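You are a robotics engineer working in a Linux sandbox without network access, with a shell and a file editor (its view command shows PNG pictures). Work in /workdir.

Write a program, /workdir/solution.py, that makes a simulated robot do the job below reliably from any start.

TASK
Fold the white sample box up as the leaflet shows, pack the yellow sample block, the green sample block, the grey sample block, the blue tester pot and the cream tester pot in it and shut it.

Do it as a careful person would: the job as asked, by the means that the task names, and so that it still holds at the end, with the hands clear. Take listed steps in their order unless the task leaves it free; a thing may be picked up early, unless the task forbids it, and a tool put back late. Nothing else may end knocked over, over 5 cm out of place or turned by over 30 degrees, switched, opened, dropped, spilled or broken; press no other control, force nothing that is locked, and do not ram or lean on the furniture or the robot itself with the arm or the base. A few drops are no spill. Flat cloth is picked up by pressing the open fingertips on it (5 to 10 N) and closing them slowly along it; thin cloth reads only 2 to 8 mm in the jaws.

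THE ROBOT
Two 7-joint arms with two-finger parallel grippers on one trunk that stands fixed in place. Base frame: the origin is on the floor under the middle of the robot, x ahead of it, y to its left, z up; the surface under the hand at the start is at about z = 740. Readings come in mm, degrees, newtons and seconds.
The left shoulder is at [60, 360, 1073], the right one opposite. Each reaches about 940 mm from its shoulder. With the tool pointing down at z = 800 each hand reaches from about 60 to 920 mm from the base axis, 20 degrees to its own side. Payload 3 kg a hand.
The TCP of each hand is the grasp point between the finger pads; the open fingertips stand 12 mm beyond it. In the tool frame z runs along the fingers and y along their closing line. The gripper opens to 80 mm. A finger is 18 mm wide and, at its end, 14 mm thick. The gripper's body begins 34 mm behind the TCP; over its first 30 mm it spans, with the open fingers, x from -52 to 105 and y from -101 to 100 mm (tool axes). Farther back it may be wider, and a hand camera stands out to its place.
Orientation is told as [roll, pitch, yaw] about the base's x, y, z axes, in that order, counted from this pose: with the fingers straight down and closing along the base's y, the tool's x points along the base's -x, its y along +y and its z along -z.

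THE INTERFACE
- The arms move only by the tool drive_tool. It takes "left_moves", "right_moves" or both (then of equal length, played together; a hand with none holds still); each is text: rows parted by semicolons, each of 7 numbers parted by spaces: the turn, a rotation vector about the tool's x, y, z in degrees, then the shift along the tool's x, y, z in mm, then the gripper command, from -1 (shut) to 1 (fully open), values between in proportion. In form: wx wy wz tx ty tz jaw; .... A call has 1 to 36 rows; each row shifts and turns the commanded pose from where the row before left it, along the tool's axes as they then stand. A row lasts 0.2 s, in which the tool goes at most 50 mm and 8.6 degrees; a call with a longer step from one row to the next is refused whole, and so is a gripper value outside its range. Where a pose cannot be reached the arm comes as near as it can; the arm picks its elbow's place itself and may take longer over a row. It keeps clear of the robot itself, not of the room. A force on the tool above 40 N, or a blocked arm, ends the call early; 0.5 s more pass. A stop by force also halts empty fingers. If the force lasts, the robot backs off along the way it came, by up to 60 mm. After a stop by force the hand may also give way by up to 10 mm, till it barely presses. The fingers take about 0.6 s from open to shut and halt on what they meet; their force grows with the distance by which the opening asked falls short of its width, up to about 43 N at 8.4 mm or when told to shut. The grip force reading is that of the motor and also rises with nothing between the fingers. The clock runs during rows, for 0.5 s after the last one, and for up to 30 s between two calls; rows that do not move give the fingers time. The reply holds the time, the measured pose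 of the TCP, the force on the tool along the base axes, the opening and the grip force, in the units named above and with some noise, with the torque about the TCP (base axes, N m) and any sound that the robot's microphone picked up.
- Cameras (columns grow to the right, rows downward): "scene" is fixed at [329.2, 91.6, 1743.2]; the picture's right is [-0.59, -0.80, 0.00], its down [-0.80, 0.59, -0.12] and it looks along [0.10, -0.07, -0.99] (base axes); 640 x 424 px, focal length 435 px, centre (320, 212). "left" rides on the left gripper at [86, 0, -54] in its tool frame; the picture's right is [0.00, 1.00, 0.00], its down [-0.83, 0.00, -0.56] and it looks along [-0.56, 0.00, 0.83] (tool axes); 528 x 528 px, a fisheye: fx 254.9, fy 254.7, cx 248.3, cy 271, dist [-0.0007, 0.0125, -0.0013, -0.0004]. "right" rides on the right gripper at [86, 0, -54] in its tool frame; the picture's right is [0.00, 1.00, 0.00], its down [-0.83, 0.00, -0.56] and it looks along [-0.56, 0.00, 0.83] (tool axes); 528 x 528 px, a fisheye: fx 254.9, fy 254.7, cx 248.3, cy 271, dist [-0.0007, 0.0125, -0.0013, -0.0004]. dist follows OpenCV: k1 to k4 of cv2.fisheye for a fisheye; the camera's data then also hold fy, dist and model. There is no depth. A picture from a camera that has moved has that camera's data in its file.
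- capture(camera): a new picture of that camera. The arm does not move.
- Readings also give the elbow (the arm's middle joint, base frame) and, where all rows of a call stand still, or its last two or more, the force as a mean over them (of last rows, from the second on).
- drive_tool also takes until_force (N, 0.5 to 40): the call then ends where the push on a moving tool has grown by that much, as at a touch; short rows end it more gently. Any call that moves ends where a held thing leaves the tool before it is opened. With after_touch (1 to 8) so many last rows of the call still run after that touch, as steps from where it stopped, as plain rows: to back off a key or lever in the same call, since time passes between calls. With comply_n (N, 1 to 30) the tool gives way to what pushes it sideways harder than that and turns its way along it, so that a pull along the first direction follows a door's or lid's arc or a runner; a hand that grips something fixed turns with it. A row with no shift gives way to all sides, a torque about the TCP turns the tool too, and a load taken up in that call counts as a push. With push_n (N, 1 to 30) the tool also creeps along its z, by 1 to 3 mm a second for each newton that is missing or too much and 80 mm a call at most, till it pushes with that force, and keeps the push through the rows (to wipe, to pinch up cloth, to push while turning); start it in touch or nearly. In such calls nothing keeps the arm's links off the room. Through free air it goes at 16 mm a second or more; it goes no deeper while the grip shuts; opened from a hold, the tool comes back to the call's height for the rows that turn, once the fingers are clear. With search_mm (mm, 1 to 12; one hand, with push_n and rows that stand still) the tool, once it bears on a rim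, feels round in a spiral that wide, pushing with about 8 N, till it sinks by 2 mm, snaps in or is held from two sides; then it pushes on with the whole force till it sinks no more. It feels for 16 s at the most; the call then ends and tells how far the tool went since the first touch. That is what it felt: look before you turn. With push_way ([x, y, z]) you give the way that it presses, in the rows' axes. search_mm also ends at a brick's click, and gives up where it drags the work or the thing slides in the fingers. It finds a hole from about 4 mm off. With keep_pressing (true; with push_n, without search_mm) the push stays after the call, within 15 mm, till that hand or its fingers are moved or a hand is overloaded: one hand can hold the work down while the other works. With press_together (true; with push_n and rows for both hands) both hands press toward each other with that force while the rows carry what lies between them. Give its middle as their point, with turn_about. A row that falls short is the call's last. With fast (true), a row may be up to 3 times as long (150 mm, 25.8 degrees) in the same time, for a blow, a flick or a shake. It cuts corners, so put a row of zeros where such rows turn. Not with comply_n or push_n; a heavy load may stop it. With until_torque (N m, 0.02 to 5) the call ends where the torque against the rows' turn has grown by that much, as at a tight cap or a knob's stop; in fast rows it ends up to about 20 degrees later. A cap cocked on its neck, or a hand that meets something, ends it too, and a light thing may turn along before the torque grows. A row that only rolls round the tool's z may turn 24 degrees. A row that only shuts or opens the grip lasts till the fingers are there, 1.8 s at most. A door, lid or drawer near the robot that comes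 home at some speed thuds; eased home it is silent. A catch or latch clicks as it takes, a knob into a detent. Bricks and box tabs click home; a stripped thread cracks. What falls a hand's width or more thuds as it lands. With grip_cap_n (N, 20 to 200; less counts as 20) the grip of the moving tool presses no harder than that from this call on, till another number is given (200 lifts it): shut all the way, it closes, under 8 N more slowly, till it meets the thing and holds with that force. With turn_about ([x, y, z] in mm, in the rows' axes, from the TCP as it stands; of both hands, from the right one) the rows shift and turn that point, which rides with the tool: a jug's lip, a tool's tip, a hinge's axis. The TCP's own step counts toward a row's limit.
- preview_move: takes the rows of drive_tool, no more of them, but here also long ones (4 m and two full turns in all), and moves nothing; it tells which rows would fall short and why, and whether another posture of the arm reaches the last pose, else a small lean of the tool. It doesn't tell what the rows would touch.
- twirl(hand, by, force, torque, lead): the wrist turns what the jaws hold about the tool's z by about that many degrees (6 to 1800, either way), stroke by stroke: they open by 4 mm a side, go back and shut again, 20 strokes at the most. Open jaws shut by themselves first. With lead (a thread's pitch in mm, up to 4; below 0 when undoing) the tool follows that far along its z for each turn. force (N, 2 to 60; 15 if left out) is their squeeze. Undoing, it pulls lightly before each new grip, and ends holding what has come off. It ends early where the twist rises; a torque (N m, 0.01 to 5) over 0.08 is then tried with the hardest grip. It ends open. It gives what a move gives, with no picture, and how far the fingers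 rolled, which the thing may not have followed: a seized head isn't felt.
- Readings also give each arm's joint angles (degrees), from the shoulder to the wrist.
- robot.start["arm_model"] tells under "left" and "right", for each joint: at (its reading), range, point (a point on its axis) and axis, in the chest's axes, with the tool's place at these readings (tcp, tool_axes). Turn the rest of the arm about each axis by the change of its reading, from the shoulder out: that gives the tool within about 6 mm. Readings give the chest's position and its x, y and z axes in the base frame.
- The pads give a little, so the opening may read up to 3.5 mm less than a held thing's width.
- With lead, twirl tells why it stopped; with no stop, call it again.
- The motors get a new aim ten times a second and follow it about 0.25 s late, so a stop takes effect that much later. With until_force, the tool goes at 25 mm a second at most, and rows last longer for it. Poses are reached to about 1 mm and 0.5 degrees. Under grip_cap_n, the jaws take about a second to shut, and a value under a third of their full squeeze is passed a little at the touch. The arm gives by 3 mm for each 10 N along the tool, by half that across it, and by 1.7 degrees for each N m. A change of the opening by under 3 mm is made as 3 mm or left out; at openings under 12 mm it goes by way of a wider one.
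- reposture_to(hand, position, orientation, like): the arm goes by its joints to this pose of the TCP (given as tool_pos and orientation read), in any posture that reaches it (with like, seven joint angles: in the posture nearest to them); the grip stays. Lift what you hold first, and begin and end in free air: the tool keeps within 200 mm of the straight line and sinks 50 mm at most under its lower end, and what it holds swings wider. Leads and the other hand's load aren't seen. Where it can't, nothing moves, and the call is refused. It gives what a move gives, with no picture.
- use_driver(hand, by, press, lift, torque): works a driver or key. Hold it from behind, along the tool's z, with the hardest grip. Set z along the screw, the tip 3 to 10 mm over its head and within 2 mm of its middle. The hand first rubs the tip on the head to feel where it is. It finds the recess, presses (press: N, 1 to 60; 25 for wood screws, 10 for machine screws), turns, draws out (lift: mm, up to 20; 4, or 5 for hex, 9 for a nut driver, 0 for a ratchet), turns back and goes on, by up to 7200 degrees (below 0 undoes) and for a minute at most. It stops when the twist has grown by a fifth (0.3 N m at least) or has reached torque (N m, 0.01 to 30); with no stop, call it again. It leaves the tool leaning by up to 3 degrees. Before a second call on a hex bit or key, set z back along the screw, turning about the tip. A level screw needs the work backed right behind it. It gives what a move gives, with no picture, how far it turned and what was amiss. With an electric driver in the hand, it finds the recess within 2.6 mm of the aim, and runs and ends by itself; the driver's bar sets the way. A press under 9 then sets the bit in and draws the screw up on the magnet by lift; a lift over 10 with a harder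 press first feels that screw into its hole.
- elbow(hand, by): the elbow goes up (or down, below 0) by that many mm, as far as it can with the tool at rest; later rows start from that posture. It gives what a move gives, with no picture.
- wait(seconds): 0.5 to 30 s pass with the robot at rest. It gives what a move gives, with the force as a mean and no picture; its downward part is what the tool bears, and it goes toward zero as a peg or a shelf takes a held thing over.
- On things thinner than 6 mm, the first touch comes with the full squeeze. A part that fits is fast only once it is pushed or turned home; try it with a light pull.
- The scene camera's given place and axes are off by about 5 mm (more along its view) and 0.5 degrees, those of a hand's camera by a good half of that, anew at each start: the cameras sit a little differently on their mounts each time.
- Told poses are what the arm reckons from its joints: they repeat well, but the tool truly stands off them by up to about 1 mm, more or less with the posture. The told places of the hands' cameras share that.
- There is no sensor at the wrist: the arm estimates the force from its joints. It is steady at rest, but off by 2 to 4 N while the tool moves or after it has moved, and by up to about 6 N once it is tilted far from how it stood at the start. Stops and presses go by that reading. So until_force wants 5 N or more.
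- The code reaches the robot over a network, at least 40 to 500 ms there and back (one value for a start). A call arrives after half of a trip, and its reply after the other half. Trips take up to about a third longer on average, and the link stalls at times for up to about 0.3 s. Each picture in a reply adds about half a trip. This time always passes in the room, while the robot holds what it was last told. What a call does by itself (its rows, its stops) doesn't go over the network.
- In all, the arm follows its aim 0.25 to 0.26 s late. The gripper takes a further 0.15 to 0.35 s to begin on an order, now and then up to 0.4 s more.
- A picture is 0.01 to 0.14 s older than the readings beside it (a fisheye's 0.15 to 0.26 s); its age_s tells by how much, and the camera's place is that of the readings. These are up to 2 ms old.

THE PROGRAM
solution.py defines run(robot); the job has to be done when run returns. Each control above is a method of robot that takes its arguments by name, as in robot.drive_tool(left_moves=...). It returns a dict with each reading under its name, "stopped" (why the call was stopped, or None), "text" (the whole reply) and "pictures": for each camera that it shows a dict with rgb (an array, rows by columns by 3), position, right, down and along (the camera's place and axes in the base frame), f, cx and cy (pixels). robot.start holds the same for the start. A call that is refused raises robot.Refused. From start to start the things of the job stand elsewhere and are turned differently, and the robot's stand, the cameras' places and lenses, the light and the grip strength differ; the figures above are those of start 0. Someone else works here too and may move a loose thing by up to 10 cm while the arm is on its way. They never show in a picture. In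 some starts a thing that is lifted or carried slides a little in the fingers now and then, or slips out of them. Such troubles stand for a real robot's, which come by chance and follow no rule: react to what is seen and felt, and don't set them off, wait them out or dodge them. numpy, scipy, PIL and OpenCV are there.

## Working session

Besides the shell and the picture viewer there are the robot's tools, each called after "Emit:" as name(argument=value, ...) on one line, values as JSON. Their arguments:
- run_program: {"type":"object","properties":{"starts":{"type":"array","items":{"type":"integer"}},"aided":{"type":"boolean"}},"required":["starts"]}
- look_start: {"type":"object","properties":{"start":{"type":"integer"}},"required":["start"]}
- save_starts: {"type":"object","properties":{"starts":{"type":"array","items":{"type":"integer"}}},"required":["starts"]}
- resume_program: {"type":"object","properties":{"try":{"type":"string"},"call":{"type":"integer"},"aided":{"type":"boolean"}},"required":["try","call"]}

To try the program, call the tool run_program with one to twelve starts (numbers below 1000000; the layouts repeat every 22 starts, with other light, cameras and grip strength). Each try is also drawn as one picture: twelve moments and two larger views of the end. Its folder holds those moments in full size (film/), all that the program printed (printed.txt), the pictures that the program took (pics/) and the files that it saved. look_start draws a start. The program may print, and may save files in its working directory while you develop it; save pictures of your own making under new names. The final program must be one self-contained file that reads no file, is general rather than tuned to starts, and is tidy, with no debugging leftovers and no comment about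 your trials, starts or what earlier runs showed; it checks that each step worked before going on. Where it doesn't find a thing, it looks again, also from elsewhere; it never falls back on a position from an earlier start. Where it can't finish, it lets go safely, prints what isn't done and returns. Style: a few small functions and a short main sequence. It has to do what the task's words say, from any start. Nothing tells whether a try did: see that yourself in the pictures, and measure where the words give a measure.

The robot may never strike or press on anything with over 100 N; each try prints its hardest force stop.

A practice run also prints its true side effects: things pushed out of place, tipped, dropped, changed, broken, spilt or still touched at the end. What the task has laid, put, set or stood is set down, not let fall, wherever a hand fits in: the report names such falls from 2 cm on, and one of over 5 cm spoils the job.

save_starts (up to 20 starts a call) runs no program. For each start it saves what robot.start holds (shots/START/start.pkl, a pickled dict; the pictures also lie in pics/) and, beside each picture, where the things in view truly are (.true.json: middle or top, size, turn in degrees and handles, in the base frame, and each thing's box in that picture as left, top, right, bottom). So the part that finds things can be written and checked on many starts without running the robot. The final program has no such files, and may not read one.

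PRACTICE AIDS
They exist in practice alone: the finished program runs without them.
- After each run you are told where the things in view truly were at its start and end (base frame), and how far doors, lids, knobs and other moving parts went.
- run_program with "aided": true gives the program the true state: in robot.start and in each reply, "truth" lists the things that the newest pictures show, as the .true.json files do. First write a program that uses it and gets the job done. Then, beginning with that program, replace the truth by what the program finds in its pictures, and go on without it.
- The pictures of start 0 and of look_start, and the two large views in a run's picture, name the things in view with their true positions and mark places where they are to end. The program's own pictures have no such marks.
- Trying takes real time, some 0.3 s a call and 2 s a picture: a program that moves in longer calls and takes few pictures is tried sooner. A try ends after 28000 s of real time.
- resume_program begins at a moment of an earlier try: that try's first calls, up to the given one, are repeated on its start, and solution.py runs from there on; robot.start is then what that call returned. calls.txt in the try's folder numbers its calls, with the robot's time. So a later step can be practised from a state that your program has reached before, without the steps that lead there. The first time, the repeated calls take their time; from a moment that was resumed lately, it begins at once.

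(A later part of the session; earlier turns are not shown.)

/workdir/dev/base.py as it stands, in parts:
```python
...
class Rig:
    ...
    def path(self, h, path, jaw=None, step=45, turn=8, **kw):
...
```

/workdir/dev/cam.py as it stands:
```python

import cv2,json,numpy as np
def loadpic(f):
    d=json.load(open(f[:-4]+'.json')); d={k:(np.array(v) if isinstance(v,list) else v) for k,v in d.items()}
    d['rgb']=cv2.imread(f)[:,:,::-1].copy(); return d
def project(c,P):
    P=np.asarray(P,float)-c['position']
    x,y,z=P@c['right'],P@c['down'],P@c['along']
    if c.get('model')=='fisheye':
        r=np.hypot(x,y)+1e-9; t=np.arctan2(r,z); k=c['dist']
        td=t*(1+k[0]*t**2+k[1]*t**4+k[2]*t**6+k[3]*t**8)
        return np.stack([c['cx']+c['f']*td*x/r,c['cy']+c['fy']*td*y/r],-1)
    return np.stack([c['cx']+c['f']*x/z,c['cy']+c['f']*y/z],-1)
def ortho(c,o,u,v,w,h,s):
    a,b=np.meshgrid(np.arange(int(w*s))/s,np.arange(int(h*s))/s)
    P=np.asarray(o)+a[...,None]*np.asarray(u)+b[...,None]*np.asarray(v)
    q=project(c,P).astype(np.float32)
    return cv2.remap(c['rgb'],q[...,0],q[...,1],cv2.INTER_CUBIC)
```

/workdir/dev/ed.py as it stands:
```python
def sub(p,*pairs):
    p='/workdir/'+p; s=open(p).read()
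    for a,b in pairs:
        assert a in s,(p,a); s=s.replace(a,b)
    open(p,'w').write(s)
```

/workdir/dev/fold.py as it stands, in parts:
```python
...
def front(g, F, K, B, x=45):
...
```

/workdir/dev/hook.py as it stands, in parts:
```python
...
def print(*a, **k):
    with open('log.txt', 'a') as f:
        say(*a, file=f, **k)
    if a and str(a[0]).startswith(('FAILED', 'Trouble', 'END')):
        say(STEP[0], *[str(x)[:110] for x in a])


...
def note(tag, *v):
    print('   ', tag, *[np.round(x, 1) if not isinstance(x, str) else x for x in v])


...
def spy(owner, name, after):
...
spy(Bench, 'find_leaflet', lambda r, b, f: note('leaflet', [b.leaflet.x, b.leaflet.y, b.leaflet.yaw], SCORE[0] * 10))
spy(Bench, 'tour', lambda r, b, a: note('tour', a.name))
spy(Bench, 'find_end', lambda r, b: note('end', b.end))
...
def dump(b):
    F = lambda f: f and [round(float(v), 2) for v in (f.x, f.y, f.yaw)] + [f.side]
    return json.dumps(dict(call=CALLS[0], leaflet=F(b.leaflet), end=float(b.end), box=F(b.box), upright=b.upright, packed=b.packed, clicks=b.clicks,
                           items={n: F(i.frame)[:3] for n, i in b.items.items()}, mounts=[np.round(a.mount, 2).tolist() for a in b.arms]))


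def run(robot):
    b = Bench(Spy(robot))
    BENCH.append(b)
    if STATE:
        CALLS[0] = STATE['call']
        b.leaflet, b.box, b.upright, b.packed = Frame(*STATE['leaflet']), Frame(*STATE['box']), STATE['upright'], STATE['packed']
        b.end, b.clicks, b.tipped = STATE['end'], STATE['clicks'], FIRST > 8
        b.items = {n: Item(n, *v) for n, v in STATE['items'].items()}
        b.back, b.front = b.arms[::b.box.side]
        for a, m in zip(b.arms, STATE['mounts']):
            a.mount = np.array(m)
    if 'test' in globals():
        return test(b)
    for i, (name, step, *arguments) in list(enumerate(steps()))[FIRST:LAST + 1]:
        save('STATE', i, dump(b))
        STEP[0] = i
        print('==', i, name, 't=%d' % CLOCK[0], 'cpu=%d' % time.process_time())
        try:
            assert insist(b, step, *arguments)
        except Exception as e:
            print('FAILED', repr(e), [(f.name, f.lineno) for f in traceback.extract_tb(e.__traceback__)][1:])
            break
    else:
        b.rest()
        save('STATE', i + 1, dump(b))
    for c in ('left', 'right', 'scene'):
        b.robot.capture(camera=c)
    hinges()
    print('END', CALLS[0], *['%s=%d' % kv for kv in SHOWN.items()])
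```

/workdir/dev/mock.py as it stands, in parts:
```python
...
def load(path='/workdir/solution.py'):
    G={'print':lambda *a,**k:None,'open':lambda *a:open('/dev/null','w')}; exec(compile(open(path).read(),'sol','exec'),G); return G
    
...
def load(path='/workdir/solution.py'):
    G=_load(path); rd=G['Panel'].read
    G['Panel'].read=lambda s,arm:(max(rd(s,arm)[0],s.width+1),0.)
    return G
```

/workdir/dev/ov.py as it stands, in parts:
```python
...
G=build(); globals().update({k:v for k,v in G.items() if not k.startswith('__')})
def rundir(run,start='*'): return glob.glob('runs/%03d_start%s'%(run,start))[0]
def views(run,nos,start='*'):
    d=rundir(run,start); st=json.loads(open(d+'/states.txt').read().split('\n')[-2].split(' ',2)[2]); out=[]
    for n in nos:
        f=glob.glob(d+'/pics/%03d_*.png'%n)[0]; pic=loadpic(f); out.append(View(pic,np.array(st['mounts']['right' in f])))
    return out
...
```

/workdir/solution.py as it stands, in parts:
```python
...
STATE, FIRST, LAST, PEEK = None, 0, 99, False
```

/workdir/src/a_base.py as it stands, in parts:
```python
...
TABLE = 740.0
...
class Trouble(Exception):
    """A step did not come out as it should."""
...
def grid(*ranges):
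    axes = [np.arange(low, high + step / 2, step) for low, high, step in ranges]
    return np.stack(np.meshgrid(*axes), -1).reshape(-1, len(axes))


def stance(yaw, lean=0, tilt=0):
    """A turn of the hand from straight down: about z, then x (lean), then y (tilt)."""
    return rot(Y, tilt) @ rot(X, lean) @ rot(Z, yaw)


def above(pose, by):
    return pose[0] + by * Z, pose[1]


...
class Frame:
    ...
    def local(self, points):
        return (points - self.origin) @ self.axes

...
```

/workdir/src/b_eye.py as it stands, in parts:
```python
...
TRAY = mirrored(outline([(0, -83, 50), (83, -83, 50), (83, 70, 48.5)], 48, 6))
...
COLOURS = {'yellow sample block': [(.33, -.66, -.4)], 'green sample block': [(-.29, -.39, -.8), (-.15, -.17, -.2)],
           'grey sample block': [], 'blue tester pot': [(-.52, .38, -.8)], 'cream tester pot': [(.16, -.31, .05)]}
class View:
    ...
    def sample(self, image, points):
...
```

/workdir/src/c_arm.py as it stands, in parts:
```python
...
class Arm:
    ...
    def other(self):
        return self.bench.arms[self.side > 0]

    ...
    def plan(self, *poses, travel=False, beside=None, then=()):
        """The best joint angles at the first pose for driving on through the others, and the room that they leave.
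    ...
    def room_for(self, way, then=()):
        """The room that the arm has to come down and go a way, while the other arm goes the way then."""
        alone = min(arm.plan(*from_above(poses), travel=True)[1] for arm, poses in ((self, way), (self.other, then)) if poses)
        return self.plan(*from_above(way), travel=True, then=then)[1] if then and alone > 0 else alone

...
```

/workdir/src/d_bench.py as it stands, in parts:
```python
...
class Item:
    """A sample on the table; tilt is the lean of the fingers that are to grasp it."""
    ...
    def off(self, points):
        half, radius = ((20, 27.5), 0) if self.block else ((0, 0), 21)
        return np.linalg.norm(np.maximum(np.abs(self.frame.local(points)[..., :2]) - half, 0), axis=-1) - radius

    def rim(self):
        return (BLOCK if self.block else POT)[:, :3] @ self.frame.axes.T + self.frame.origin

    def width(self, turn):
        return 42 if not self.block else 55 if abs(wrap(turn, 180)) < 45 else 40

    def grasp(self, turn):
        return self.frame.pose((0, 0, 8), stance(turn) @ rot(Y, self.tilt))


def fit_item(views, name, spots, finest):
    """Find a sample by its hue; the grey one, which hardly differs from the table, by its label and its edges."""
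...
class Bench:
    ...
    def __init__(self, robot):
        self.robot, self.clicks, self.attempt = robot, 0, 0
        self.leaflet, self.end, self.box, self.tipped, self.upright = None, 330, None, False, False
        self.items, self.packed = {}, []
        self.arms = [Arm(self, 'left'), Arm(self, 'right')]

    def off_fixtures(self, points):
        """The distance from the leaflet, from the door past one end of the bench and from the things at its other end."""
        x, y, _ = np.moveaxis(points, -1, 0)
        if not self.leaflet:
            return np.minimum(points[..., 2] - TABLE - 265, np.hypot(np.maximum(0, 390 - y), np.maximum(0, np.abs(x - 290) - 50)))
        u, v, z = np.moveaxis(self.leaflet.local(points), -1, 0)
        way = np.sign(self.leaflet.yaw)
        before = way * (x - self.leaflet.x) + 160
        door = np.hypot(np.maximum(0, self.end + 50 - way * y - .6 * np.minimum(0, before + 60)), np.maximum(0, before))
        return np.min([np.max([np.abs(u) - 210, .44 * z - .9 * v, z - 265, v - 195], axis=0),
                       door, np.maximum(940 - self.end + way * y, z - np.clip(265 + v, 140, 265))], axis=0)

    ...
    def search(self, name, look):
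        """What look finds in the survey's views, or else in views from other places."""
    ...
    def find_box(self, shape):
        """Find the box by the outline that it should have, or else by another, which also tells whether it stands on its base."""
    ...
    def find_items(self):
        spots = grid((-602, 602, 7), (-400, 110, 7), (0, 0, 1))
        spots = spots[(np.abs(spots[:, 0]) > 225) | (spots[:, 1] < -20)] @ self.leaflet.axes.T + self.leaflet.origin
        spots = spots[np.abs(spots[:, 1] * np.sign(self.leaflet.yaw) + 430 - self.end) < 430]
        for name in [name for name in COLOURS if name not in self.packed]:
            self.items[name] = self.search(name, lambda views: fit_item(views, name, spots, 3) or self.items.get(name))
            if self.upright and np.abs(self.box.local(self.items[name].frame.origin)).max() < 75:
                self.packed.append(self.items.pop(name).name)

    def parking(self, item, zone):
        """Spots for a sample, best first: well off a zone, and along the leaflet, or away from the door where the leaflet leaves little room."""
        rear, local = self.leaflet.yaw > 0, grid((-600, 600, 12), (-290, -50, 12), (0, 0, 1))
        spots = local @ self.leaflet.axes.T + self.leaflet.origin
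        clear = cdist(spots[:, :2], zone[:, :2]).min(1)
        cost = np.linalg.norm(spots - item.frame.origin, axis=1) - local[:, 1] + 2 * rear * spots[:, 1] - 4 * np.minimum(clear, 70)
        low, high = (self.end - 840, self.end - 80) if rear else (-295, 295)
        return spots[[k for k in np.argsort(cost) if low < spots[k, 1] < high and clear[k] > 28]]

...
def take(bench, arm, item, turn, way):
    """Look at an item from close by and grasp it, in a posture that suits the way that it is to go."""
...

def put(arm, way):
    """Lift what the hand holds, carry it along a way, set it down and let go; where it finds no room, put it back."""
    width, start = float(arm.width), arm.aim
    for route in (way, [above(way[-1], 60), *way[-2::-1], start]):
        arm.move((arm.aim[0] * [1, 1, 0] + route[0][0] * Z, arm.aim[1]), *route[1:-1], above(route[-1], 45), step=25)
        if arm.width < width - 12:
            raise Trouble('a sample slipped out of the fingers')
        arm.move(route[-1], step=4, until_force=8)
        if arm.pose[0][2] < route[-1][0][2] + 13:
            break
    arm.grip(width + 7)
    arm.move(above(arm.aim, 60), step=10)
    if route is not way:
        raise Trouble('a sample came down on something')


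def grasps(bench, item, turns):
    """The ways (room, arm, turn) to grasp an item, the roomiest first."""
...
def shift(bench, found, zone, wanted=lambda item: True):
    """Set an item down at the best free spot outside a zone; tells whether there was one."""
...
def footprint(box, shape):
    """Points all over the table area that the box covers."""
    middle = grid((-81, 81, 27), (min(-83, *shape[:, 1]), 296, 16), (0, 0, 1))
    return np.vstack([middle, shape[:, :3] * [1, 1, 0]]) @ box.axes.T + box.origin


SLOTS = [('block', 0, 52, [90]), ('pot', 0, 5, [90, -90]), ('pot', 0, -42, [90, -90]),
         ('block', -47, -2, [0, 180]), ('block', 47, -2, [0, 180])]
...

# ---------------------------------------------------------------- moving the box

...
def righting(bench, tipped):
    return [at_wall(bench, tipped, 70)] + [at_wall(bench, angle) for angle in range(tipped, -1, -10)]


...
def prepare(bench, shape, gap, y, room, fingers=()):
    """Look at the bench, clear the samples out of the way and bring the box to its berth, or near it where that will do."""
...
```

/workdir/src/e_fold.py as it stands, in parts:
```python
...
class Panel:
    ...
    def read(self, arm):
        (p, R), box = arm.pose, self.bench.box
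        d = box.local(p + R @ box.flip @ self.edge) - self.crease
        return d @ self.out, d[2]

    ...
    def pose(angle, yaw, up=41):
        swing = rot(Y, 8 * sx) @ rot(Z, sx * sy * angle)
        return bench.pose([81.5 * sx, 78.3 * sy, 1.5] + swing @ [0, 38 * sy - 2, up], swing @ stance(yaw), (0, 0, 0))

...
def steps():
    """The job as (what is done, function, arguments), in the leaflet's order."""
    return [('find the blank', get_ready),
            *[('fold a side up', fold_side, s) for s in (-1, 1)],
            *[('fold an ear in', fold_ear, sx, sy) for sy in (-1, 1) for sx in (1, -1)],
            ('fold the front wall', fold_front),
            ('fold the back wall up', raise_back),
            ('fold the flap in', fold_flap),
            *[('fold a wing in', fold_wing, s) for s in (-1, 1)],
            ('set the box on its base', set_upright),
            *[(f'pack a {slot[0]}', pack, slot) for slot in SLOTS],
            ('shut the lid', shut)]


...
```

```bash
cd /workdir; cat > dev/clut.py <<'E'
import sys; sys.path[:0]=['.','dev']
from ov import *
ims=[]
for start in sys.argv[1:]:
    run,start=start.split(':'); run=int(run)
    d=rundir(run,start); fs=sorted(glob.glob(d+'/pics/*.png'),key=lambda f:int(f.split('/')[-1].split('_')[0]))
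    st=json.loads([l for l in open(d+'/states.txt') if l.startswith('STATE 1 ')][0].split(' ',2)[2])
    P=[(a,b) for a,b in zip(fs,fs[1:]) if 'left' in a and 'right' in b]
    caps=[(int(a.split('/')[-1].split('_')[0]),int(b.split('/')[-1].split('_')[0])) for a,b in P]
    vs=views(run,caps[2],start)
    xs,ys=np.arange(330,1000,4.),np.arange(-700,700,4.)
    pts=np.stack([*np.meshgrid(xs[::-1],ys[::-1],indexing='ij'),np.full((len(xs),len(ys)),740.)],-1)
    rgb=[np.stack([v.sample(v.lens['rgb'][...,k].astype(float),pts) for k in (2,1,0)],-1) for v in vs]
    viv=np.array([v.sample(np.linalg.norm(v.hue,axis=2),pts) for v in vs])
    m=np.nan_to_num(np.fmin(*viv))>.5
    im=np.nan_to_num(np.nanmean(rgb,0)).astype(np.uint8); im2=im.copy(); im2[m]=(255,0,255)
    ims.append(np.hstack([im,im2]))
cv2.imwrite('/tmp/a.png',np.vstack(ims))
E
python3 dev/clut.py 75:12 75:5 75:1 75:13 73:20 2>&1 | grep -v Warn | tail -3
```

```text
  im=np.nan_to_num(np.nanmean(rgb,0)).astype(np.uint8); im2=im.copy(); im2[m]=(255,0,255)
```

View /tmp/a.png

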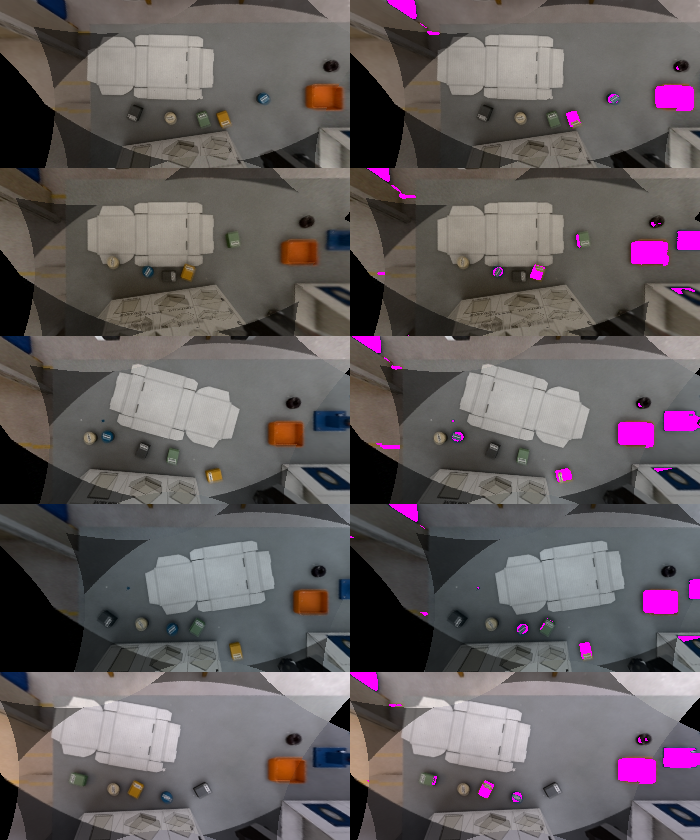

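```bash
cd /workdir; cat > /tmp/e.py <<'E'
import sys; sys.path.insert(0,'dev')
from ed import sub
sub('src/d_bench.py',
('''door, np.maximum(940 - self.end + way * y, z - np.clip(265 + v, 140, 265))], axis=0)''',
'''door, np.maximum(along_bench + 80, z - np.clip(265 + v, 140, 265)), np.maximum(along_bench, z - 30)], axis=0)'''),
('''        before = way * (x - self.leaflet.x) + 160
''','''        before, along_bench = way * (x - self.leaflet.x) + 160, 860 - self.end + way * y
'''),
("(self.end - 840, self.end - 80)","(self.end - 795, self.end - 80)"))
E
python3 /tmp/e.py; python3 - <<'E'
import json,glob
t=json.load(open(glob.glob('/workdir/shots/12/pics/*scene*.true.json')[0]))
t=t if isinstance(t,list) else t.get('things',t)
for x in t: print(x['name'],x.get('centre') or x.get('top'),x.get('size'))
E
./pq 75 1 13 18 | head -50; cat dev/dry2.py | head -80
```

```text
white sample box [732.0, 26.0, 742.0] [163.0, 163.0, 3.0]
yellow sample block [525.0, -194.0, 749.0] [40.0, 55.0, 18.0]
white sample box inside [732.0, 27.0, 743.0] [136.0, 126.0]
green sample block [525.0, -114.0, 749.0] [40.0, 55.0, 18.0]
grey sample block [551.0, 153.0, 749.0] [40.0, 55.0, 18.0]
blue tester pot [604.0, -347.0, 749.0] [42.0, 42.0, 19.0]
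cream tester pot [532.0, 12.0, 749.0] [42.0, 42.0, 19.0]
leaflet [352.0, -15.0, 873.0] [420.0, 193.0, 265.0]
white sample box left back ear [630.0, 134.0, 742.0] None
white sample box left lid wing [643.0, 237.0, 741.0] None
utility room door lever [284.0, 491.0, 1021.0] None
white sample box left side [626.0, 29.0, 742.0] None
sprayer pump barrel [346.0, -493.0, 815.0] [88.0, 72.0, 150.0]
white sample box lid [738.0, 231.0, 741.0] None
white sample box back wall [735.0, 131.0, 742.0] None
white sample box left front ear [623.0, -78.0, 742.0] None
== 13 pack a block t=1800 cpu=376
 862 box [624.5 166.5 -5.9] 120:0.80 (-0.5 -0.5 0.1)
 878 box [699.6 117.4 -4.6] 120:0.82 (-0.4 -0.7 0.4) llw=89
 took grey left 54.5 grey(0.4 2.3 0.0)
 !! 888 ['pack:793', 'put:689'] stopped in row 15 (left hand): the held thing left the tool; the comma [] [16, 42, 4, 96, -4, 43, -73] [-55, 40, 82, 90, -40, 85, 29]
Trouble: a sample slipped out of the fingers
 898 box [699.6 117.2 -4.6] 120:0.83 (-0.4 -0.8 0.4)
== 14 pack a pot t=1876 cpu=403
 902 box [699.6 117.2 -4.6] 120:0.82 (-0.4 -0.8 0.4)
 took cream left 40.7 cream(-0.7 -0.0 -26.0)
 924 box [699.6 117.4 -4.6] 120:0.83 (-0.4 -0.7 0.4)
== 15 pack a pot t=1932 cpu=417
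 928 box [699.6 117.5 -4.7] 120:0.82 (-0.4 -0.5 0.3)
 took blue left 40.7 blue(-2.5 -0.2 70.9)
Trouble: a sample came down on something
 952 box [699.6 117.7 -4.6] 120:0.82 (-0.4 -0.3 0.4)
 took blue left 40.5 blue(-0.2 -0.0 88.1)
Trouble: a sample came down on something
 976 box [699.6 117.2 -4.7] 120:0.82 (-0.4 -0.8 0.3)
 took blue left 40.5 blue(-0.5 -0.3 75.0)
Trouble: a sample came down on something
 1000 box [699.7 117.4 -4.5] 120:0.82 (-0.3 -0.7 0.5)
 took blue left 40.5 blue(-2.4 -0.3 68.3)
Trouble: a sample came down on something
 1024 box [699.7 117.2 -4.6] 120:0.82 (-1.3 -0.8 0.4)
 took blue left 40.7 blue(0.4 -0.2 82.4)
Trouble: a sample came down on something
FAILED AssertionError() []

END 1042 rfe=90 rbe=87 rs=91 lfe=90 ls=89 lbe=85 fw=89 iw=90 wt=89 tilt=0 bw=36 lf=49 rlw=88 llw=89
import os,sys,json,pickle,traceback; sys.path[:0]=['.','dev']
import glob,truth,numpy as np
from mock import Mock
LEAF=json.load(open('dev/leaf.json'))
def build():
    import os; G={'note':lambda *a:None,'peek':lambda *a:None,'YY':int(os.environ.get('YY',-160))}; exec(compile(''.join(open(f).read() for f in sorted(glob.glob('src/[a-e]_*.py'))),'sol','exec'),G); return G
def dry(s,verbose=False):
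    G=build(); T=truth.load(s); st=pickle.load(open(f'shots/{s}/start.pkl','rb')); Frame=G['Frame']; L=Frame(*LEAF[str(s%22)])
    m=Mock(st['left_joint angles'],st['right_joint angles'],(L(0,96,0)[:2],L.yaw)); B=G['Bench']; A=G['Arm']; cnt={'shift':0,'slide':0,'carry_tray':0}
    name=['']
    m.tag=lambda:name[0]+'/'+[f.name for f in traceback.extract_stack() if f.filename=='sol' and f.name not in('move','go','grip','touch','rise','press','approach','<lambda>')][-1]
    m.door={12:392,13:442,5:492,1:542,20:542}.get(s%22,392); B.find_end=lambda b:b.__dict__.update(end=m.door-52); import why; why.install(G)
    A.look=lambda a:None; B.find_leaflet=lambda b,f:setattr(b,'leaflet',L)
    import time
    def fb(b,shape): b.rest(); b.upright=shape is G['TRAY'] or bool(os.environ.get('UP') and int(name[0].split()[0])>8); return b.box
    B.check_gone=lambda *a:None; B.confirm=lambda *a:(0,0)
    B.find_box=fb; G['fit']=lambda *a:(np.array([*T['white sample box']['centre'][:2],T['white sample box']['yaw']]),1); G['calibrate']=lambda *a:0
    b=B(m); b.items={n:G['Item'](n,*T[n]['centre'][:2],T[n]['yaw']) for n in G['COLOURS']}; B.find_items=lambda b:None
    G['fit_item']=lambda v,n,*a:b.items.get(n)
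    rd=G['Panel'].read; G['Panel'].read=lambda p,arm:(max(rd(p,arm)[0],p.width+1),0.)
    tk=G['take']; W=[3]
    def take(bench,arm,item,turn,way):
        if os.environ.get('V'): print(' ',name[0],item.name[:5],arm.name,turn,np.round([item.frame.x,item.frame.y,item.frame.yaw]),'->',way[-1][0].round())
        m.floor=item.width(turn); tk(bench,arm,item,turn,way)
    G['take']=take; pt=G['put']
    def put(arm,way):
        q0=arm.joints.round(); pl=[arm.plan(w) for w in way[-1:]]; pt(arm,way); m.floor=3
        if os.environ.get('V'): print('      q',q0,arm.joints.round())
    G['put']=put
    dt=m.drive_tool
    def drive(**k):
        if k.get('until_force')==8: k.pop('until_force')
        dt2=dt(**k)
        if k.get('grip_cap_n')==200: dt2['text']='click'
        for h in m.w: dt2[h+'_gripper_width']=max(m.w[h],9 if k.get('grip_cap_n')==200 else m.floor)
        return dt2
    m.floor=3; m.drive_tool=drive
    bt=B.berth; log=[]
    def berth(self,shape,gap,y,room):
        import time; t=time.time(); rs=[]
        r=bt(self,shape,gap,y,lambda:(rs.append(room()),rs[-1])[1])
        log.append('%s:(%d,%d)%d/%d'%(name[0].split()[0],-L.local(r.origin)[1],r.y,max(-99,max(rs)),len(rs)))
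        if os.environ.get('V'): print(' ',log[-1],'%.0fs'%(time.time()-t),flush=True)
        return r
    B.berth=berth
    for k in cnt:
        def w(*a,_f=G[k],_k=k): cnt[_k]+=1; return _f(*a)
        G[k]=w
    try:
        for i,(n,f,*a) in enumerate(G['steps']()[:int(os.environ.get('LAST',99))+1]): name[0]='%d %s'%(i,f.__name__); t0=time.time(); f(b,*a); log.append('[%ds]'%(time.time()-t0)) if time.time()-t0>25 else 0
        b.rest(); r='ok'
    except G['Trouble'] as e:
        if 'carried' in str(e):
            for it in b.items.values():
                print(it.name,[(t,round(b.room(it,t)),[round(max(-99,x.plan(it.grasp(t))[1])) for x in b.arms]) for t in range(0,360,90)],[(round(s_),x.name,t) for s_,x,t in G['grasps'](b,it,range(0,360,30))])
        r='TROUBLE %s %s'%(name[0],e); print({n[:5]:np.round([i.frame.x,i.frame.y,i.frame.yaw]).tolist() for n,i in b.items.items()},b.box.origin)
    print(*log); print(s,'side',b.box.side,'leaf',LEAF[str(s%22)],r,cnt); m.report(); sys.stdout.flush()
for s in map(int,sys.argv[1:]): dry(s)
```

```bash
cd /workdir; ls runs/075_start1; grep -v "^STATE" runs/075_start1/printed.txt | tail -12 | cut -c1-400; grep -n "^88[3-9] " runs/075_start1/replies.txt | cut -c1-330; grep -h "left the tool" runs/*/replies.txt | sed -E 's/w[0-9.]+ f\[[^]]*\]//g' | cut -c1-120 | head -30
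```

```text
calls.txt
film
film.png
log.txt
pics
printed.txt
replies.txt
solution.py
states.txt
2 Trouble: the fingers came down on the yellow sample block
2 Trouble: a sample slipped out of the fingers
13 Trouble: a sample slipped out of the fingers
15 Trouble: a sample came down on something
15 Trouble: a sample came down on something
15 Trouble: a sample came down on something
15 Trouble: a sample came down on something
15 Trouble: a sample came down on something
15 FAILED AssertionError() []
15 END 1042 rfe=90 rbe=87 rs=91 lfe=90 ls=89 lbe=85 fw=89 iw=90 wt=89 tilt=0 bw=36 lf=49 rlw=88 llw=89
742:883 settle:298 F(-34.3 -233.1 103.4) w80.0 f[0 -1 2] 
743:885 take:677 F(-31.0 -234.6 32.2) w69.0 f[0 1 -1] 
744:886 take:678 F(-31.2 -234.3 8.5) w69.0 f[0 1 0] 
745:887 take:680 F(-31.2 -234.3 8.6) w54.5 f[1 1 0] 
746:888 put:689 F(1.0 -17.0 69.5) w22.3 f[-1 2 0] stopped in row 15 (left hand): the held thing left the tool; the commanded pose is now the measured one
747:889 put:689 F(-0.2 53.1 56.6) w0.0 f[0 2 2] 
212 put:658 F(-216.7 -157.4 52.9)  stopped in row 8 (right hand): the held thing left the tool; the commanded pose is no
137 put:680 F(-213.0 -32.0 53.4)  stopped in row 4 (right hand): the held thing left the tool; the commanded pose is now
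156 put:689 F(-161.2 -30.8 78.6)  stopped in row 7 (left hand): the held thing left the tool; the commanded pose is now 
888 put:689 F(1.0 -17.0 69.5)  stopped in row 15 (left hand): the held thing left the tool; the commanded pose is now th
932 put:689 F(-74.8 -94.7 70.0)  stopped in row 10 (right hand): the held thing left the tool; the commanded pose is now
```

```bash
cd /workdir; cp -r src bak/src_ctx10; cat > /tmp/e.py <<'E'
import sys,re; sys.path.insert(0,'dev')
from ed import sub
s=open('src/d_bench.py').read()
a=s.index("SLOTS = ["); b=s.index("# ---------------------------------------------------------------- moving the box")
new='''SLOTS = [('block', 0, 52, 90), ('pot', 0, 5, 90), ('pot', 0, -42, 90), ('block', -47, -2, 0), ('block', 47, -2, 0)]
SPARE = np.vstack([grid((-18, 18, 6), (-42, 42, 6), (90, 90, 1)), grid((-48, 48, 6), (-14, 16, 6), (0, 0, 1))])


def next_slot(bench):
    """A slot and its layer: the first of the plan that is free, else the roomiest place on the floor or on a packed sample."""
    def merit(slot, layer):
        item, contents = Item(*slot), [*bench.packed.values(), *bench.blocked]
        reach = item.width(0) / 2 + 18
        points = np.vstack([item.rim(), item.frame.origin + grid((-9, 9, 9), (-reach, reach, reach / 5), (0, 0, 1)) @ item.frame.axes.T])
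        gap = min([10] + [other.off(points).min() for other, level in contents if level == layer])
        miss = min([99] + [np.linalg.norm(other.frame.origin - item.frame.origin) for other, level in bench.packed.values() if not level])
        return gap - layer * (1 + miss / 2)

    kinds = [kind for kind in ('block', 'pot') if any(kind in name for name in bench.items)]
    planned = [slot for slot in SLOTS if slot[0] in kinds and merit(slot, 0) > 4.5]
    slots = [(kind, *place) for kind in kinds for place in [*(slot[1:] for slot in SLOTS), *SPARE]]
    return (planned[0], 0) if planned else max(product(slots, (0, 1)), key=lambda found: merit(*found))


def in_slot(bench, slot, layer=0):
    """The poses of a hand that sets a sample into a slot; near the lid, its camera has to point away from it."""
    _, u, v, yaw = slot
    return [bench.pose((u, v, 11 + 19 * layer), stance(yaw - half_turn)) for half_turn in (0, 180)[:1 + (v < 25)]]


def packing_ways(bench, item, goals):
    """Some ways (score, item, arm, turn, poses) to carry an item to a goal, low and round the open lid or else over it."""
    box, ways = bench.box, []
    x, y, _ = box.local(item.frame.origin)
    corners = [(x, y), (200 * np.sign(x), y), (200 * np.sign(x), -30)] if y > -30 or abs(x) > 200 else [(x, y)]
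    for (score, arm, turn), goal in product(grasps(bench, item, range(0, 360, 180 if item.block else 30)), goals):
        start = item.grasp(turn)
        for route, height in ((corners, 82), ([(x, y)], 200)) if len(ways) < 6 and arm.plan(goal)[1] > 8 else ():
            way = [(box(*corner, height), start[1]) for corner in route + [(0, -30)]]
            way += [(way[-1][0], goal[1]), (box(0, -30, 82), goal[1]), above(goal, TABLE + 82 - goal[0][2]), goal]
            room = arm.room_for([start, *way])
            if room > 8:
                ways.append((score + min(room, 20) + 3 * np.trace(start[1].T @ goal[1]) - height / 5, item, arm, turn, way))
                break
    return ways


def pack(bench, count, handed_over=False):
    """With so many samples in the box, put in one more; where no hand can, hand one over to the other hand first."""
    def room():
        reach = max(bench.front.room_for([goal]) for goal in in_slot(bench, SLOTS[count]))
        return min(reach, bench.front.room_for(righting(bench, 0)))

    box = prepare(bench, TRAY, 250, -120, room)
    if len(bench.packed) > count:
        return
    slot, layer = next_slot(bench)
    items, goals = [item for item in bench.items.values() if slot[0] in item.name], in_slot(bench, slot, layer)
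    ways = sorted((way for item in items for way in packing_ways(bench, item, goals)), key=lambda way: -way[0])
    if not ways:
        if handed_over or not any(shift(bench, item, footprint(box, TRAY), lambda parked: packing_ways(bench, parked, goals)) for item in items):
            raise Trouble(f'no {slot[0]} can be carried to the box')
        return pack(bench, count, True)
    _, item, arm, turn, way = ways[bench.attempt * 2 % len(ways)]
    take(bench, arm, item, turn, way)
    if not put(arm, way):
        bench.blocked.append((Item(*slot), layer))
        raise Trouble('the slot is not free')
    del bench.items[item.name]
    if np.linalg.norm(bench.find_box(TRAY).origin - box.origin) > 12:
        raise Trouble('the box has been moved')
    bench.packed[item.name] = Item(*slot), layer


'''
open('src/d_bench.py','w').write(s[:a]+new+s[b:])
sub('src/d_bench.py',
('''    """Lift what the hand holds, carry it along a way, set it down and let go; where it finds no room, put it back."""''',
 '''    """Carry what the hand holds along a way and set it down; tells whether it found room there, and else puts it back."""'''),
('''    if route is not way:
        raise Trouble('a sample came down on something')
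''','''    return route is way
'''),
('''                    put(arm, way)
                    bench.items''','''                    if not put(arm, way):
                        raise Trouble('the spot is not free')
                    bench.items'''),
("self.items, self.packed = {}, []","self.items, self.packed, self.blocked = {}, {}, []"),
('''            self.items[name] = self.search(name, lambda views: fit_item(views, name, spots, 3) or self.items.get(name))
            if self.upright and np.abs(self.box.local(self.items[name].frame.origin)).max() < 75:
                self.packed.append(self.items.pop(name).name)
''','''            self.items[name] = self.search(name, lambda views: fit_item(views, name, spots, 3) or self.items.get(name))
            u, v, _ = self.box.local(self.items[name].frame.origin)
            if self.upright and max(abs(u), abs(v)) < 75:
                self.packed[name] = Item(name, u, v, self.box.side * (self.items.pop(name).frame.yaw - self.box.yaw)), 0
'''))
sub('src/e_fold.py',("*[(f'pack a {slot[0]}', pack, slot) for slot in SLOTS],","*[('pack a sample', pack, count) for count in range(len(COLOURS))],"))
sub('dev/hook.py',("packed=b.packed,","packed={n: F(i.frame)[:3] + [l] for n, (i, l) in b.packed.items()},"),
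("STATE['upright'], STATE['packed']","STATE['upright'], {}\n        for k, n in enumerate(STATE['packed']):\n            v = STATE['packed'][n] if isinstance(STATE['packed'], dict) else (*SLOTS[k][1:], 0)\n            b.packed[n] = Item(n, *v[:3]), v[3]"),
("spy(Bench, 'tour'","spy(globals(), 'next_slot', lambda r, b: r[1] or r[0] not in SLOTS or b.blocked or SLOTS.index(r[0]) != len(b.packed) and note('slot', r[0][0], r[0][1:], r[1]))\nspy(Bench, 'tour'"))
sub('dev/hook.py',("lambda r, b: r[1] or r[0] not in SLOTS or b.blocked or SLOTS.index(r[0]) != len(b.packed) and note(","lambda r, b: (r[1] or r[0] != SLOTS[len(b.packed)]) and note("))
sub('dev/dry2.py',("pt(arm,way); m.floor=3","r_=pt(arm,way); m.floor=3"),("arm.joints.round())\n    G['put']=put","arm.joints.round())\n        return r_\n    G['put']=put"))
E
python3 /tmp/e.py; cat > /tmp/t.py <<'E'
import sys; sys.path[:0]=['.','dev']
from ov import *
import types,time
rng=np.random.default_rng(0)
names=list(COLOURS)
for t in range(14):
    b=types.SimpleNamespace(items=dict.fromkeys(names),packed={},blocked=[]); k=t%5 if t else 9; log=[]
    for c in range(5):
        t0=time.time(); slot,layer=next_slot(b); n=[n for n in b.items if slot[0] in n][0]; del b.items[n]
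        if c==k: slot=(slot[0],rng.integers(-25,25),rng.integers(-45,10),rng.choice([0,90,30])); log.append('FALL')
        b.packed[n]=Item(*slot),layer; log.append('%s(%d,%d,%d)%s'%(slot[0][0],*slot[1:],'^'*layer))
    print(*log,round(time.time()-t0,2))
E
python3 /tmp/t.py; cat dv; (./dv 5 12 1 13 20 > /tmp/dv.txt 2>&1 &)
```

```text
b(0,52,90) p(0,5,90) p(0,-42,90) b(-47,-2,0) b(47,-2,0) 0.0
b(0,52,90) FALL p(17,-10,90) b(-47,-2,0) b(0,52,90)^ p(-47,-2,0)^ 0.05
b(0,52,90) p(0,5,90) FALL p(-12,-29,0) b(47,-2,0) b(0,52,90)^ 0.07
b(0,52,90) p(0,5,90) p(0,-42,90) FALL b(-22,-45,0) b(47,-2,0) 0.0
b(0,52,90) p(0,5,90) p(0,-42,90) b(-47,-2,0) FALL b(15,-10,30) 0.0
FALL b(0,-12,30) b(0,52,90) b(0,52,90)^ p(0,-12,90)^ p(48,10,0) 0.06
b(0,52,90) FALL p(11,-11,90) b(-47,-2,0) b(0,52,90)^ p(-47,-2,0)^ 0.04
b(0,52,90) p(0,5,90) FALL p(2,6,0) b(-47,-2,0) b(0,52,90)^ 0.04
b(0,52,90) p(0,5,90) p(0,-42,90) FALL b(15,-9,0) b(-47,-2,0) 0.0
b(0,52,90) p(0,5,90) p(0,-42,90) b(-47,-2,0) FALL b(-6,2,90) 0.0
FALL b(-24,-3,30) b(47,-2,0) b(47,-2,0)^ p(0,52,90) p(0,52,90)^ 0.04
b(0,52,90) FALL p(17,-36,0) b(-47,-2,0) b(0,52,90)^ p(-47,-2,0)^ 0.03
b(0,52,90) p(0,5,90) FALL p(18,-44,90) b(-47,-2,0) b(0,52,90)^ 0.04
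b(0,52,90) p(0,5,90) p(0,-42,90) FALL b(-21,-29,90) b(47,-2,0) 0.0
#!/bin/bash
# mock with moves shown
V=1 ./dall "$@" >/dev/null; for s in "$@"; do cut -c1-${W:-330} /tmp/dry$s.txt | grep -v '^      q' | grep -v '^  [0-9]*:' | sed 's/  */ /g' | if [ -z "$M" ]; then grep -v -- '->'; else cat; fi; done
```

```bash
cd /workdir; ./mk 75:1 13
```

```text
resume 075_start1 call 858
```

Emit:
resume_program(try="075_start1", call=858, aided=true)

```text
start 1: the program ran to its end; ended at 2171 s after 211 calls; force stops 0; side effects: none; picture: runs/076_start1/film.png
truly, at the start (base frame, mm): white sample box middle [734.0, 64.0, 742.0], turned 164.0 degrees; yellow sample block middle [447.0, -153.0, 749.0], turned -168.0 degrees; white sample box inside top [734.0, 63.0, 743.0], turned 164.0 degrees; green sample block middle [523.0, 6.0, 749.0], turned -103.0 degrees; grey sample block middle [545.0, 124.0, 749.0], turned 68.0 degrees; blue tester pot middle [599.0, 259.0, 749.0], turned 72.0 degrees; cream tester pot middle [594.0, 326.0, 749.0], turned 15.0 degrees; white sample box right front ear middle [662.0, 196.0, 742.0], turned to 0.0 degrees (shut 90.0, open 0.0); white sample box lid flap middle [654.0, -225.0, 741.0], turned to -0.0 degrees (shut 90.0, open 0.0); white sample box lid middle [680.0, -133.0, 741.0], turned to 0.1 degrees (shut 90.0, open 0.0); white sample box right lid wing middle [587.0, -111.0, 741.0], turned to 0.0 degrees (shut 90.0, open 0.0); leaflet middle [356.0, 133.0, 873.0], turned 85.0 degrees; white sample box left lid wing middle [770.0, -162.0, 741.0], turned to 0.0 degrees (shut 90.0, open 0.0); white sample box inner wall middle [777.0, 217.0, 742.0], turned to 0.0 degrees (shut 90.0, open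 0.0); white sample box right side middle [633.0, 93.0, 742.0], turned to -0.0 degrees (shut 90.0, open 0.0); white sample box wall top middle [770.0, 192.0, 742.0], turned to 0.0 degrees (shut 90.0, open 0.0)
truly, at the end (base frame, mm): white sample box inside top [643.0, 120.0, 743.0], turned 176.0 degrees; white sample box wall top middle [648.0, 200.0, 789.0], turned to 89.5 degrees (shut 90.0, open 0.0); white sample box front wall middle [649.0, 204.0, 765.0], turned to 89.4 degrees (shut 90.0, open 0.0); white sample box inner wall middle [648.0, 197.0, 765.0], turned to 89.7 degrees (shut 90.0, open 0.0); white sample box lid flap middle [648.0, 192.0, 763.0], turned to 84.6 degrees (shut 90.0, open 0.0); white sample box lid middle [642.0, 115.0, 785.0], turned to 95.0 degrees (shut 90.0, open 0.0); white sample box left side middle [724.0, 116.0, 765.0], turned to 89.7 degrees (shut 90.0, open 0.0); white sample box left lid wing middle [720.0, 112.0, 767.0], turned to 88.7 degrees (shut 90.0, open 0.0); orange scrap tray middle [610.0, -430.0, 752.0], turned 90.0 degrees; worn piston seal middle [730.0, -470.0, 747.0], turned 90.0 degrees; brass gland middle [660.0, -620.0, 855.0], turned 90.0 degrees; white sample box right lid wing middle [565.0, 123.0, 767.0], turned to 87.8 degrees (shut 90.0, open 0.0); white sample box right side middle [561.0, 128.0, 765.0], turned to 89.7 degrees (shut 90.0, open 0.0); blue packing ring middle [660.0, -620.0, 843.0], turned 90.0 degrees; leather packing ring middle [660.0, -620.0, 832.0], turned 90.0 degrees; blue packing ring middle [660.0, -620.0, 821.0], turned 90.0 degrees
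truly, parts that move: white sample box right front ear turns from 90 (shut) to 0 (open) degrees: 0 at the start, -23.7 to 146.1 on the way, 89.6 at the end; white sample box lid flap turns from 90 (shut) to 0 (open) degrees: -0 at the start, -0 to 117.7 on the way, 84.6 at the end; white sample box lid turns from 90 (shut) to 0 (open) degrees: 0.1 at the start, -0.9 to 95 on the way, 95 at the end; white sample box right lid wing turns from 90 (shut) to 0 (open) degrees: 0 at the start, 0 to 155.3 on the way, 87.8 at the end; white sample box left lid wing turns from 90 (shut) to 0 (open) degrees: 0 at the start, 0 to 150.8 on the way, 88.7 at the end; white sample box inner wall turns from 90 (shut) to 0 (open) degrees: 0 at the start, -1.2 to 108.5 on the way, 89.7 at the end; white sample box right side turns from 90 (shut) to 0 (open) degrees: -0 at the start, -0 to 144.5 on the way, 89.7 at the end; white sample box wall top turns from 90 (shut) to 0 (open) degrees: 0 at the start, -0.3 to 98 on the way, 89.5 at the end
13 Trouble: a sample slipped out of the fingers
18 END 1069 fw=89 iw=90 lfe=90 ls=89 lf=85 rfe=90 rs=91 wt=89 llw=89 rlw=88 rbe=87 lbe=86 l=95
```

```bash
cd /workdir; ./pq 76 1 13 18 | grep -v " box \[" | head -30; n=$(grep -n "^== 18" runs/076_start1/log.txt | head -1); ls runs/076_start1/pics | tail -30 | tr '\n' ' '; cat /tmp/dv.txt
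```

```text
== 13 pack a sample t=0 cpu=1
 took grey left 54.5 grey(0.5 1.8 -0.0)
 !! 888 ['pack:816', 'put:690'] stopped in row 16 (left hand): the held thing left the tool; the comma [] [19, 42, 2, 95, -2, 43, -73] [-55, 40, 82, 90, -40, 85, 29]
Trouble: a sample slipped out of the fingers
== 14 pack a sample t=1870 cpu=21
 slot block [0 52 90] 0
 took green left 54.5 green(0.3 1.4 0.1)
== 15 pack a sample t=1918 cpu=30
 slot block [0 52 90] 1
 took yellow left 54.5 yellow(0.9 2.1 0.4)
== 16 pack a sample t=1967 cpu=38
 slot pot [-48. 10. 0.] 0
 took blue left 40.7 blue(-1.6 1.1 70.3)
== 17 pack a sample t=2010 cpu=47
 slot pot [-48. 10. 0.] 1
 took cream left 40.7 cream(-1.3 1.3 -17.6)
== 18 shut the lid t=2046 cpu=53
 l=95 lf=85
END 1069 fw=89 iw=90 lfe=90 ls=89 lf=85 rfe=90 rs=91 wt=89 llw=89 rlw=88 rbe=87 lbe=86 l=95
939_right.json 939_right.png 943_left.json 943_left.png 945_right.json 945_right.png 957_left.json 957_left.png 959_right.json 959_right.png 961_left.json 961_left.png 963_right.json 963_right.png 967_left.json 967_left.png 969_right.json 969_right.png 983_left.json 983_left.png 985_right.json 985_right.png 987_left.json 987_left.png 989_right.json 989_right.png 994_left.json 994_left.png 996_right.json 996_right.png {'yello': [607.0, -343.0, 98.0], 'green': [671.0, -286.0, 188.0], 'grey ': [510.0, 346.0, 8.0], 'blue ': [705.0, -354.0, 98.0], 'cream': [598.0, -284.0, -97.0]} [ 720.61260696 -161.58927725 740. ]
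1:(262,25)19/27 2:(153,23)19/17 3:(143,-41)29/5 4:(183,-36)18/1 5:(163,-38)31/2 6:(203,-33)27/3 7:(183,-36)32/1 8:(188,-161)32/7 9:(188,-201)32/1
5 side 1 leaf [502, 42, 98.0] TROUBLE 9 fold_flap there is no free spot for a sample {'shift': 11, 'slide': 7, 'carry_tray': 0}
 0 get_ready/tour | arm 11 plate/l7@rr398;
 left [580. -59. 950.] [196, 202, 208, 194, 192, 194] hand [128, 33, 29, 115, 90, 149]
 q [ 58 27 -24 105 33 46 -66] el [ 199 201 1322] arm@4=-3
 q [-96 -39 124 103 55 58 -78] el [ 153 134 1289] fix@1=24 arm@3=-14 Tfix=-21
{'yello': [525.0, -194.0, -71.0], 'green': [560.0, -447.0, 8.0], 'grey ': [551.0, 153.0, -112.0], 'blue ': [604.0, -347.0, 125.0], 'cream': [532.0, 12.0, 99.0]} [ 727.86259817 -113.41122028 740. ]
1:(262,-113)19/3
12 side 1 leaf [447, -2, 98.0] TROUBLE 1 fold_side the left arm has no room {'shift': 1, 'slide': 1, 'carry_tray': 0}
 0 get_ready/rest | door 3 l@lr383;
1:(264,22)19/3 2:(154,23)19/1 3:(184,3)37/1 4:(184,3)19/1 5:(184,3)33/1 6:(184,3)19/1 7:(184,3)32/1 8:(189,168)32/1 9:(189,168)30/1 10:(254,167)32/3 11:(154,168)37/1 12:(194,168)35/1 13:(249,118)38/1 14:(249,118)38/1 15:(249,118)38/1 16:(249,118)38/1 17:(249,118)38/1 17:(249,118)38/1 18:(189,118)34/1
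1 side -1 leaf [452, 125, 85.0] ok {'shift': 7, 'slide': 7, 'carry_tray': 3}
 2 fold_side/take | leaf 4 lcam@ld19;
1:(264,-85)19/3 2:(154,-86)19/1 3:(184,-66)30/1 4:(184,-66)19/1 5:(184,-66)30/1 6:(184,-66)19/1 7:(184,-66)32/1 8:(189,-231)19/1 9:(189,-231)29/1 10:(254,-230)24/3 11:(174,-230)18/3 12:(194,-231)45/1 13:(249,-181)31/1 14:(249,-181)33/1 14:(249,-181)33/1 15:(249,-181)54/1 15:(249,-181)54/1 16:(249,-181)42/1 17:(249,-181)44/1 17:(
13 side 1 leaf [445, 39, 92.0] ok {'shift': 8, 'slide': 6, 'carry_tray': 3}
 1 fold_side/rest | door 7 l@ld189;
 5 fold_ear/fold_ear | door 9 l@ld99;
 11 fold_wing/fold_up | door 8 l@lr209;
 12 set_upright/let_go | side -1 r@rd63;
 12 set_upright/rest | door 8 l@ld210;
 12 set_upright/carry_tray | side -13 r@rd42;
 14 pack/put | leaf 9 lbody@ld64;
1:(264,-25)19/3 2:(154,-26)19/1 3:(184,-6)30/1 4:(184,-6)30/1 5:(184,-6)32/1 6:(184,-6)19/1 7:(184,-6)32/1 8:(189,-131)19/7 9:(189,-171)33/1 10:(254,-170)20/3 11:(154,-171)31/1 12:(194,-171)37/1 13:(249,-121)39/1 14:(249,-121)50/1 15:(249,-121)54/1 15:(249,-121)54/1 16:(249,-121)49/1 16:(249,-121)49/1 17:(249,-121)45/1 17:(249,-
20 side 1 leaf [447, 149, 93.0] ok {'shift': 8, 'slide': 7, 'carry_tray': 3}
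 18 shut/rest | side 2 r@rd126;
```

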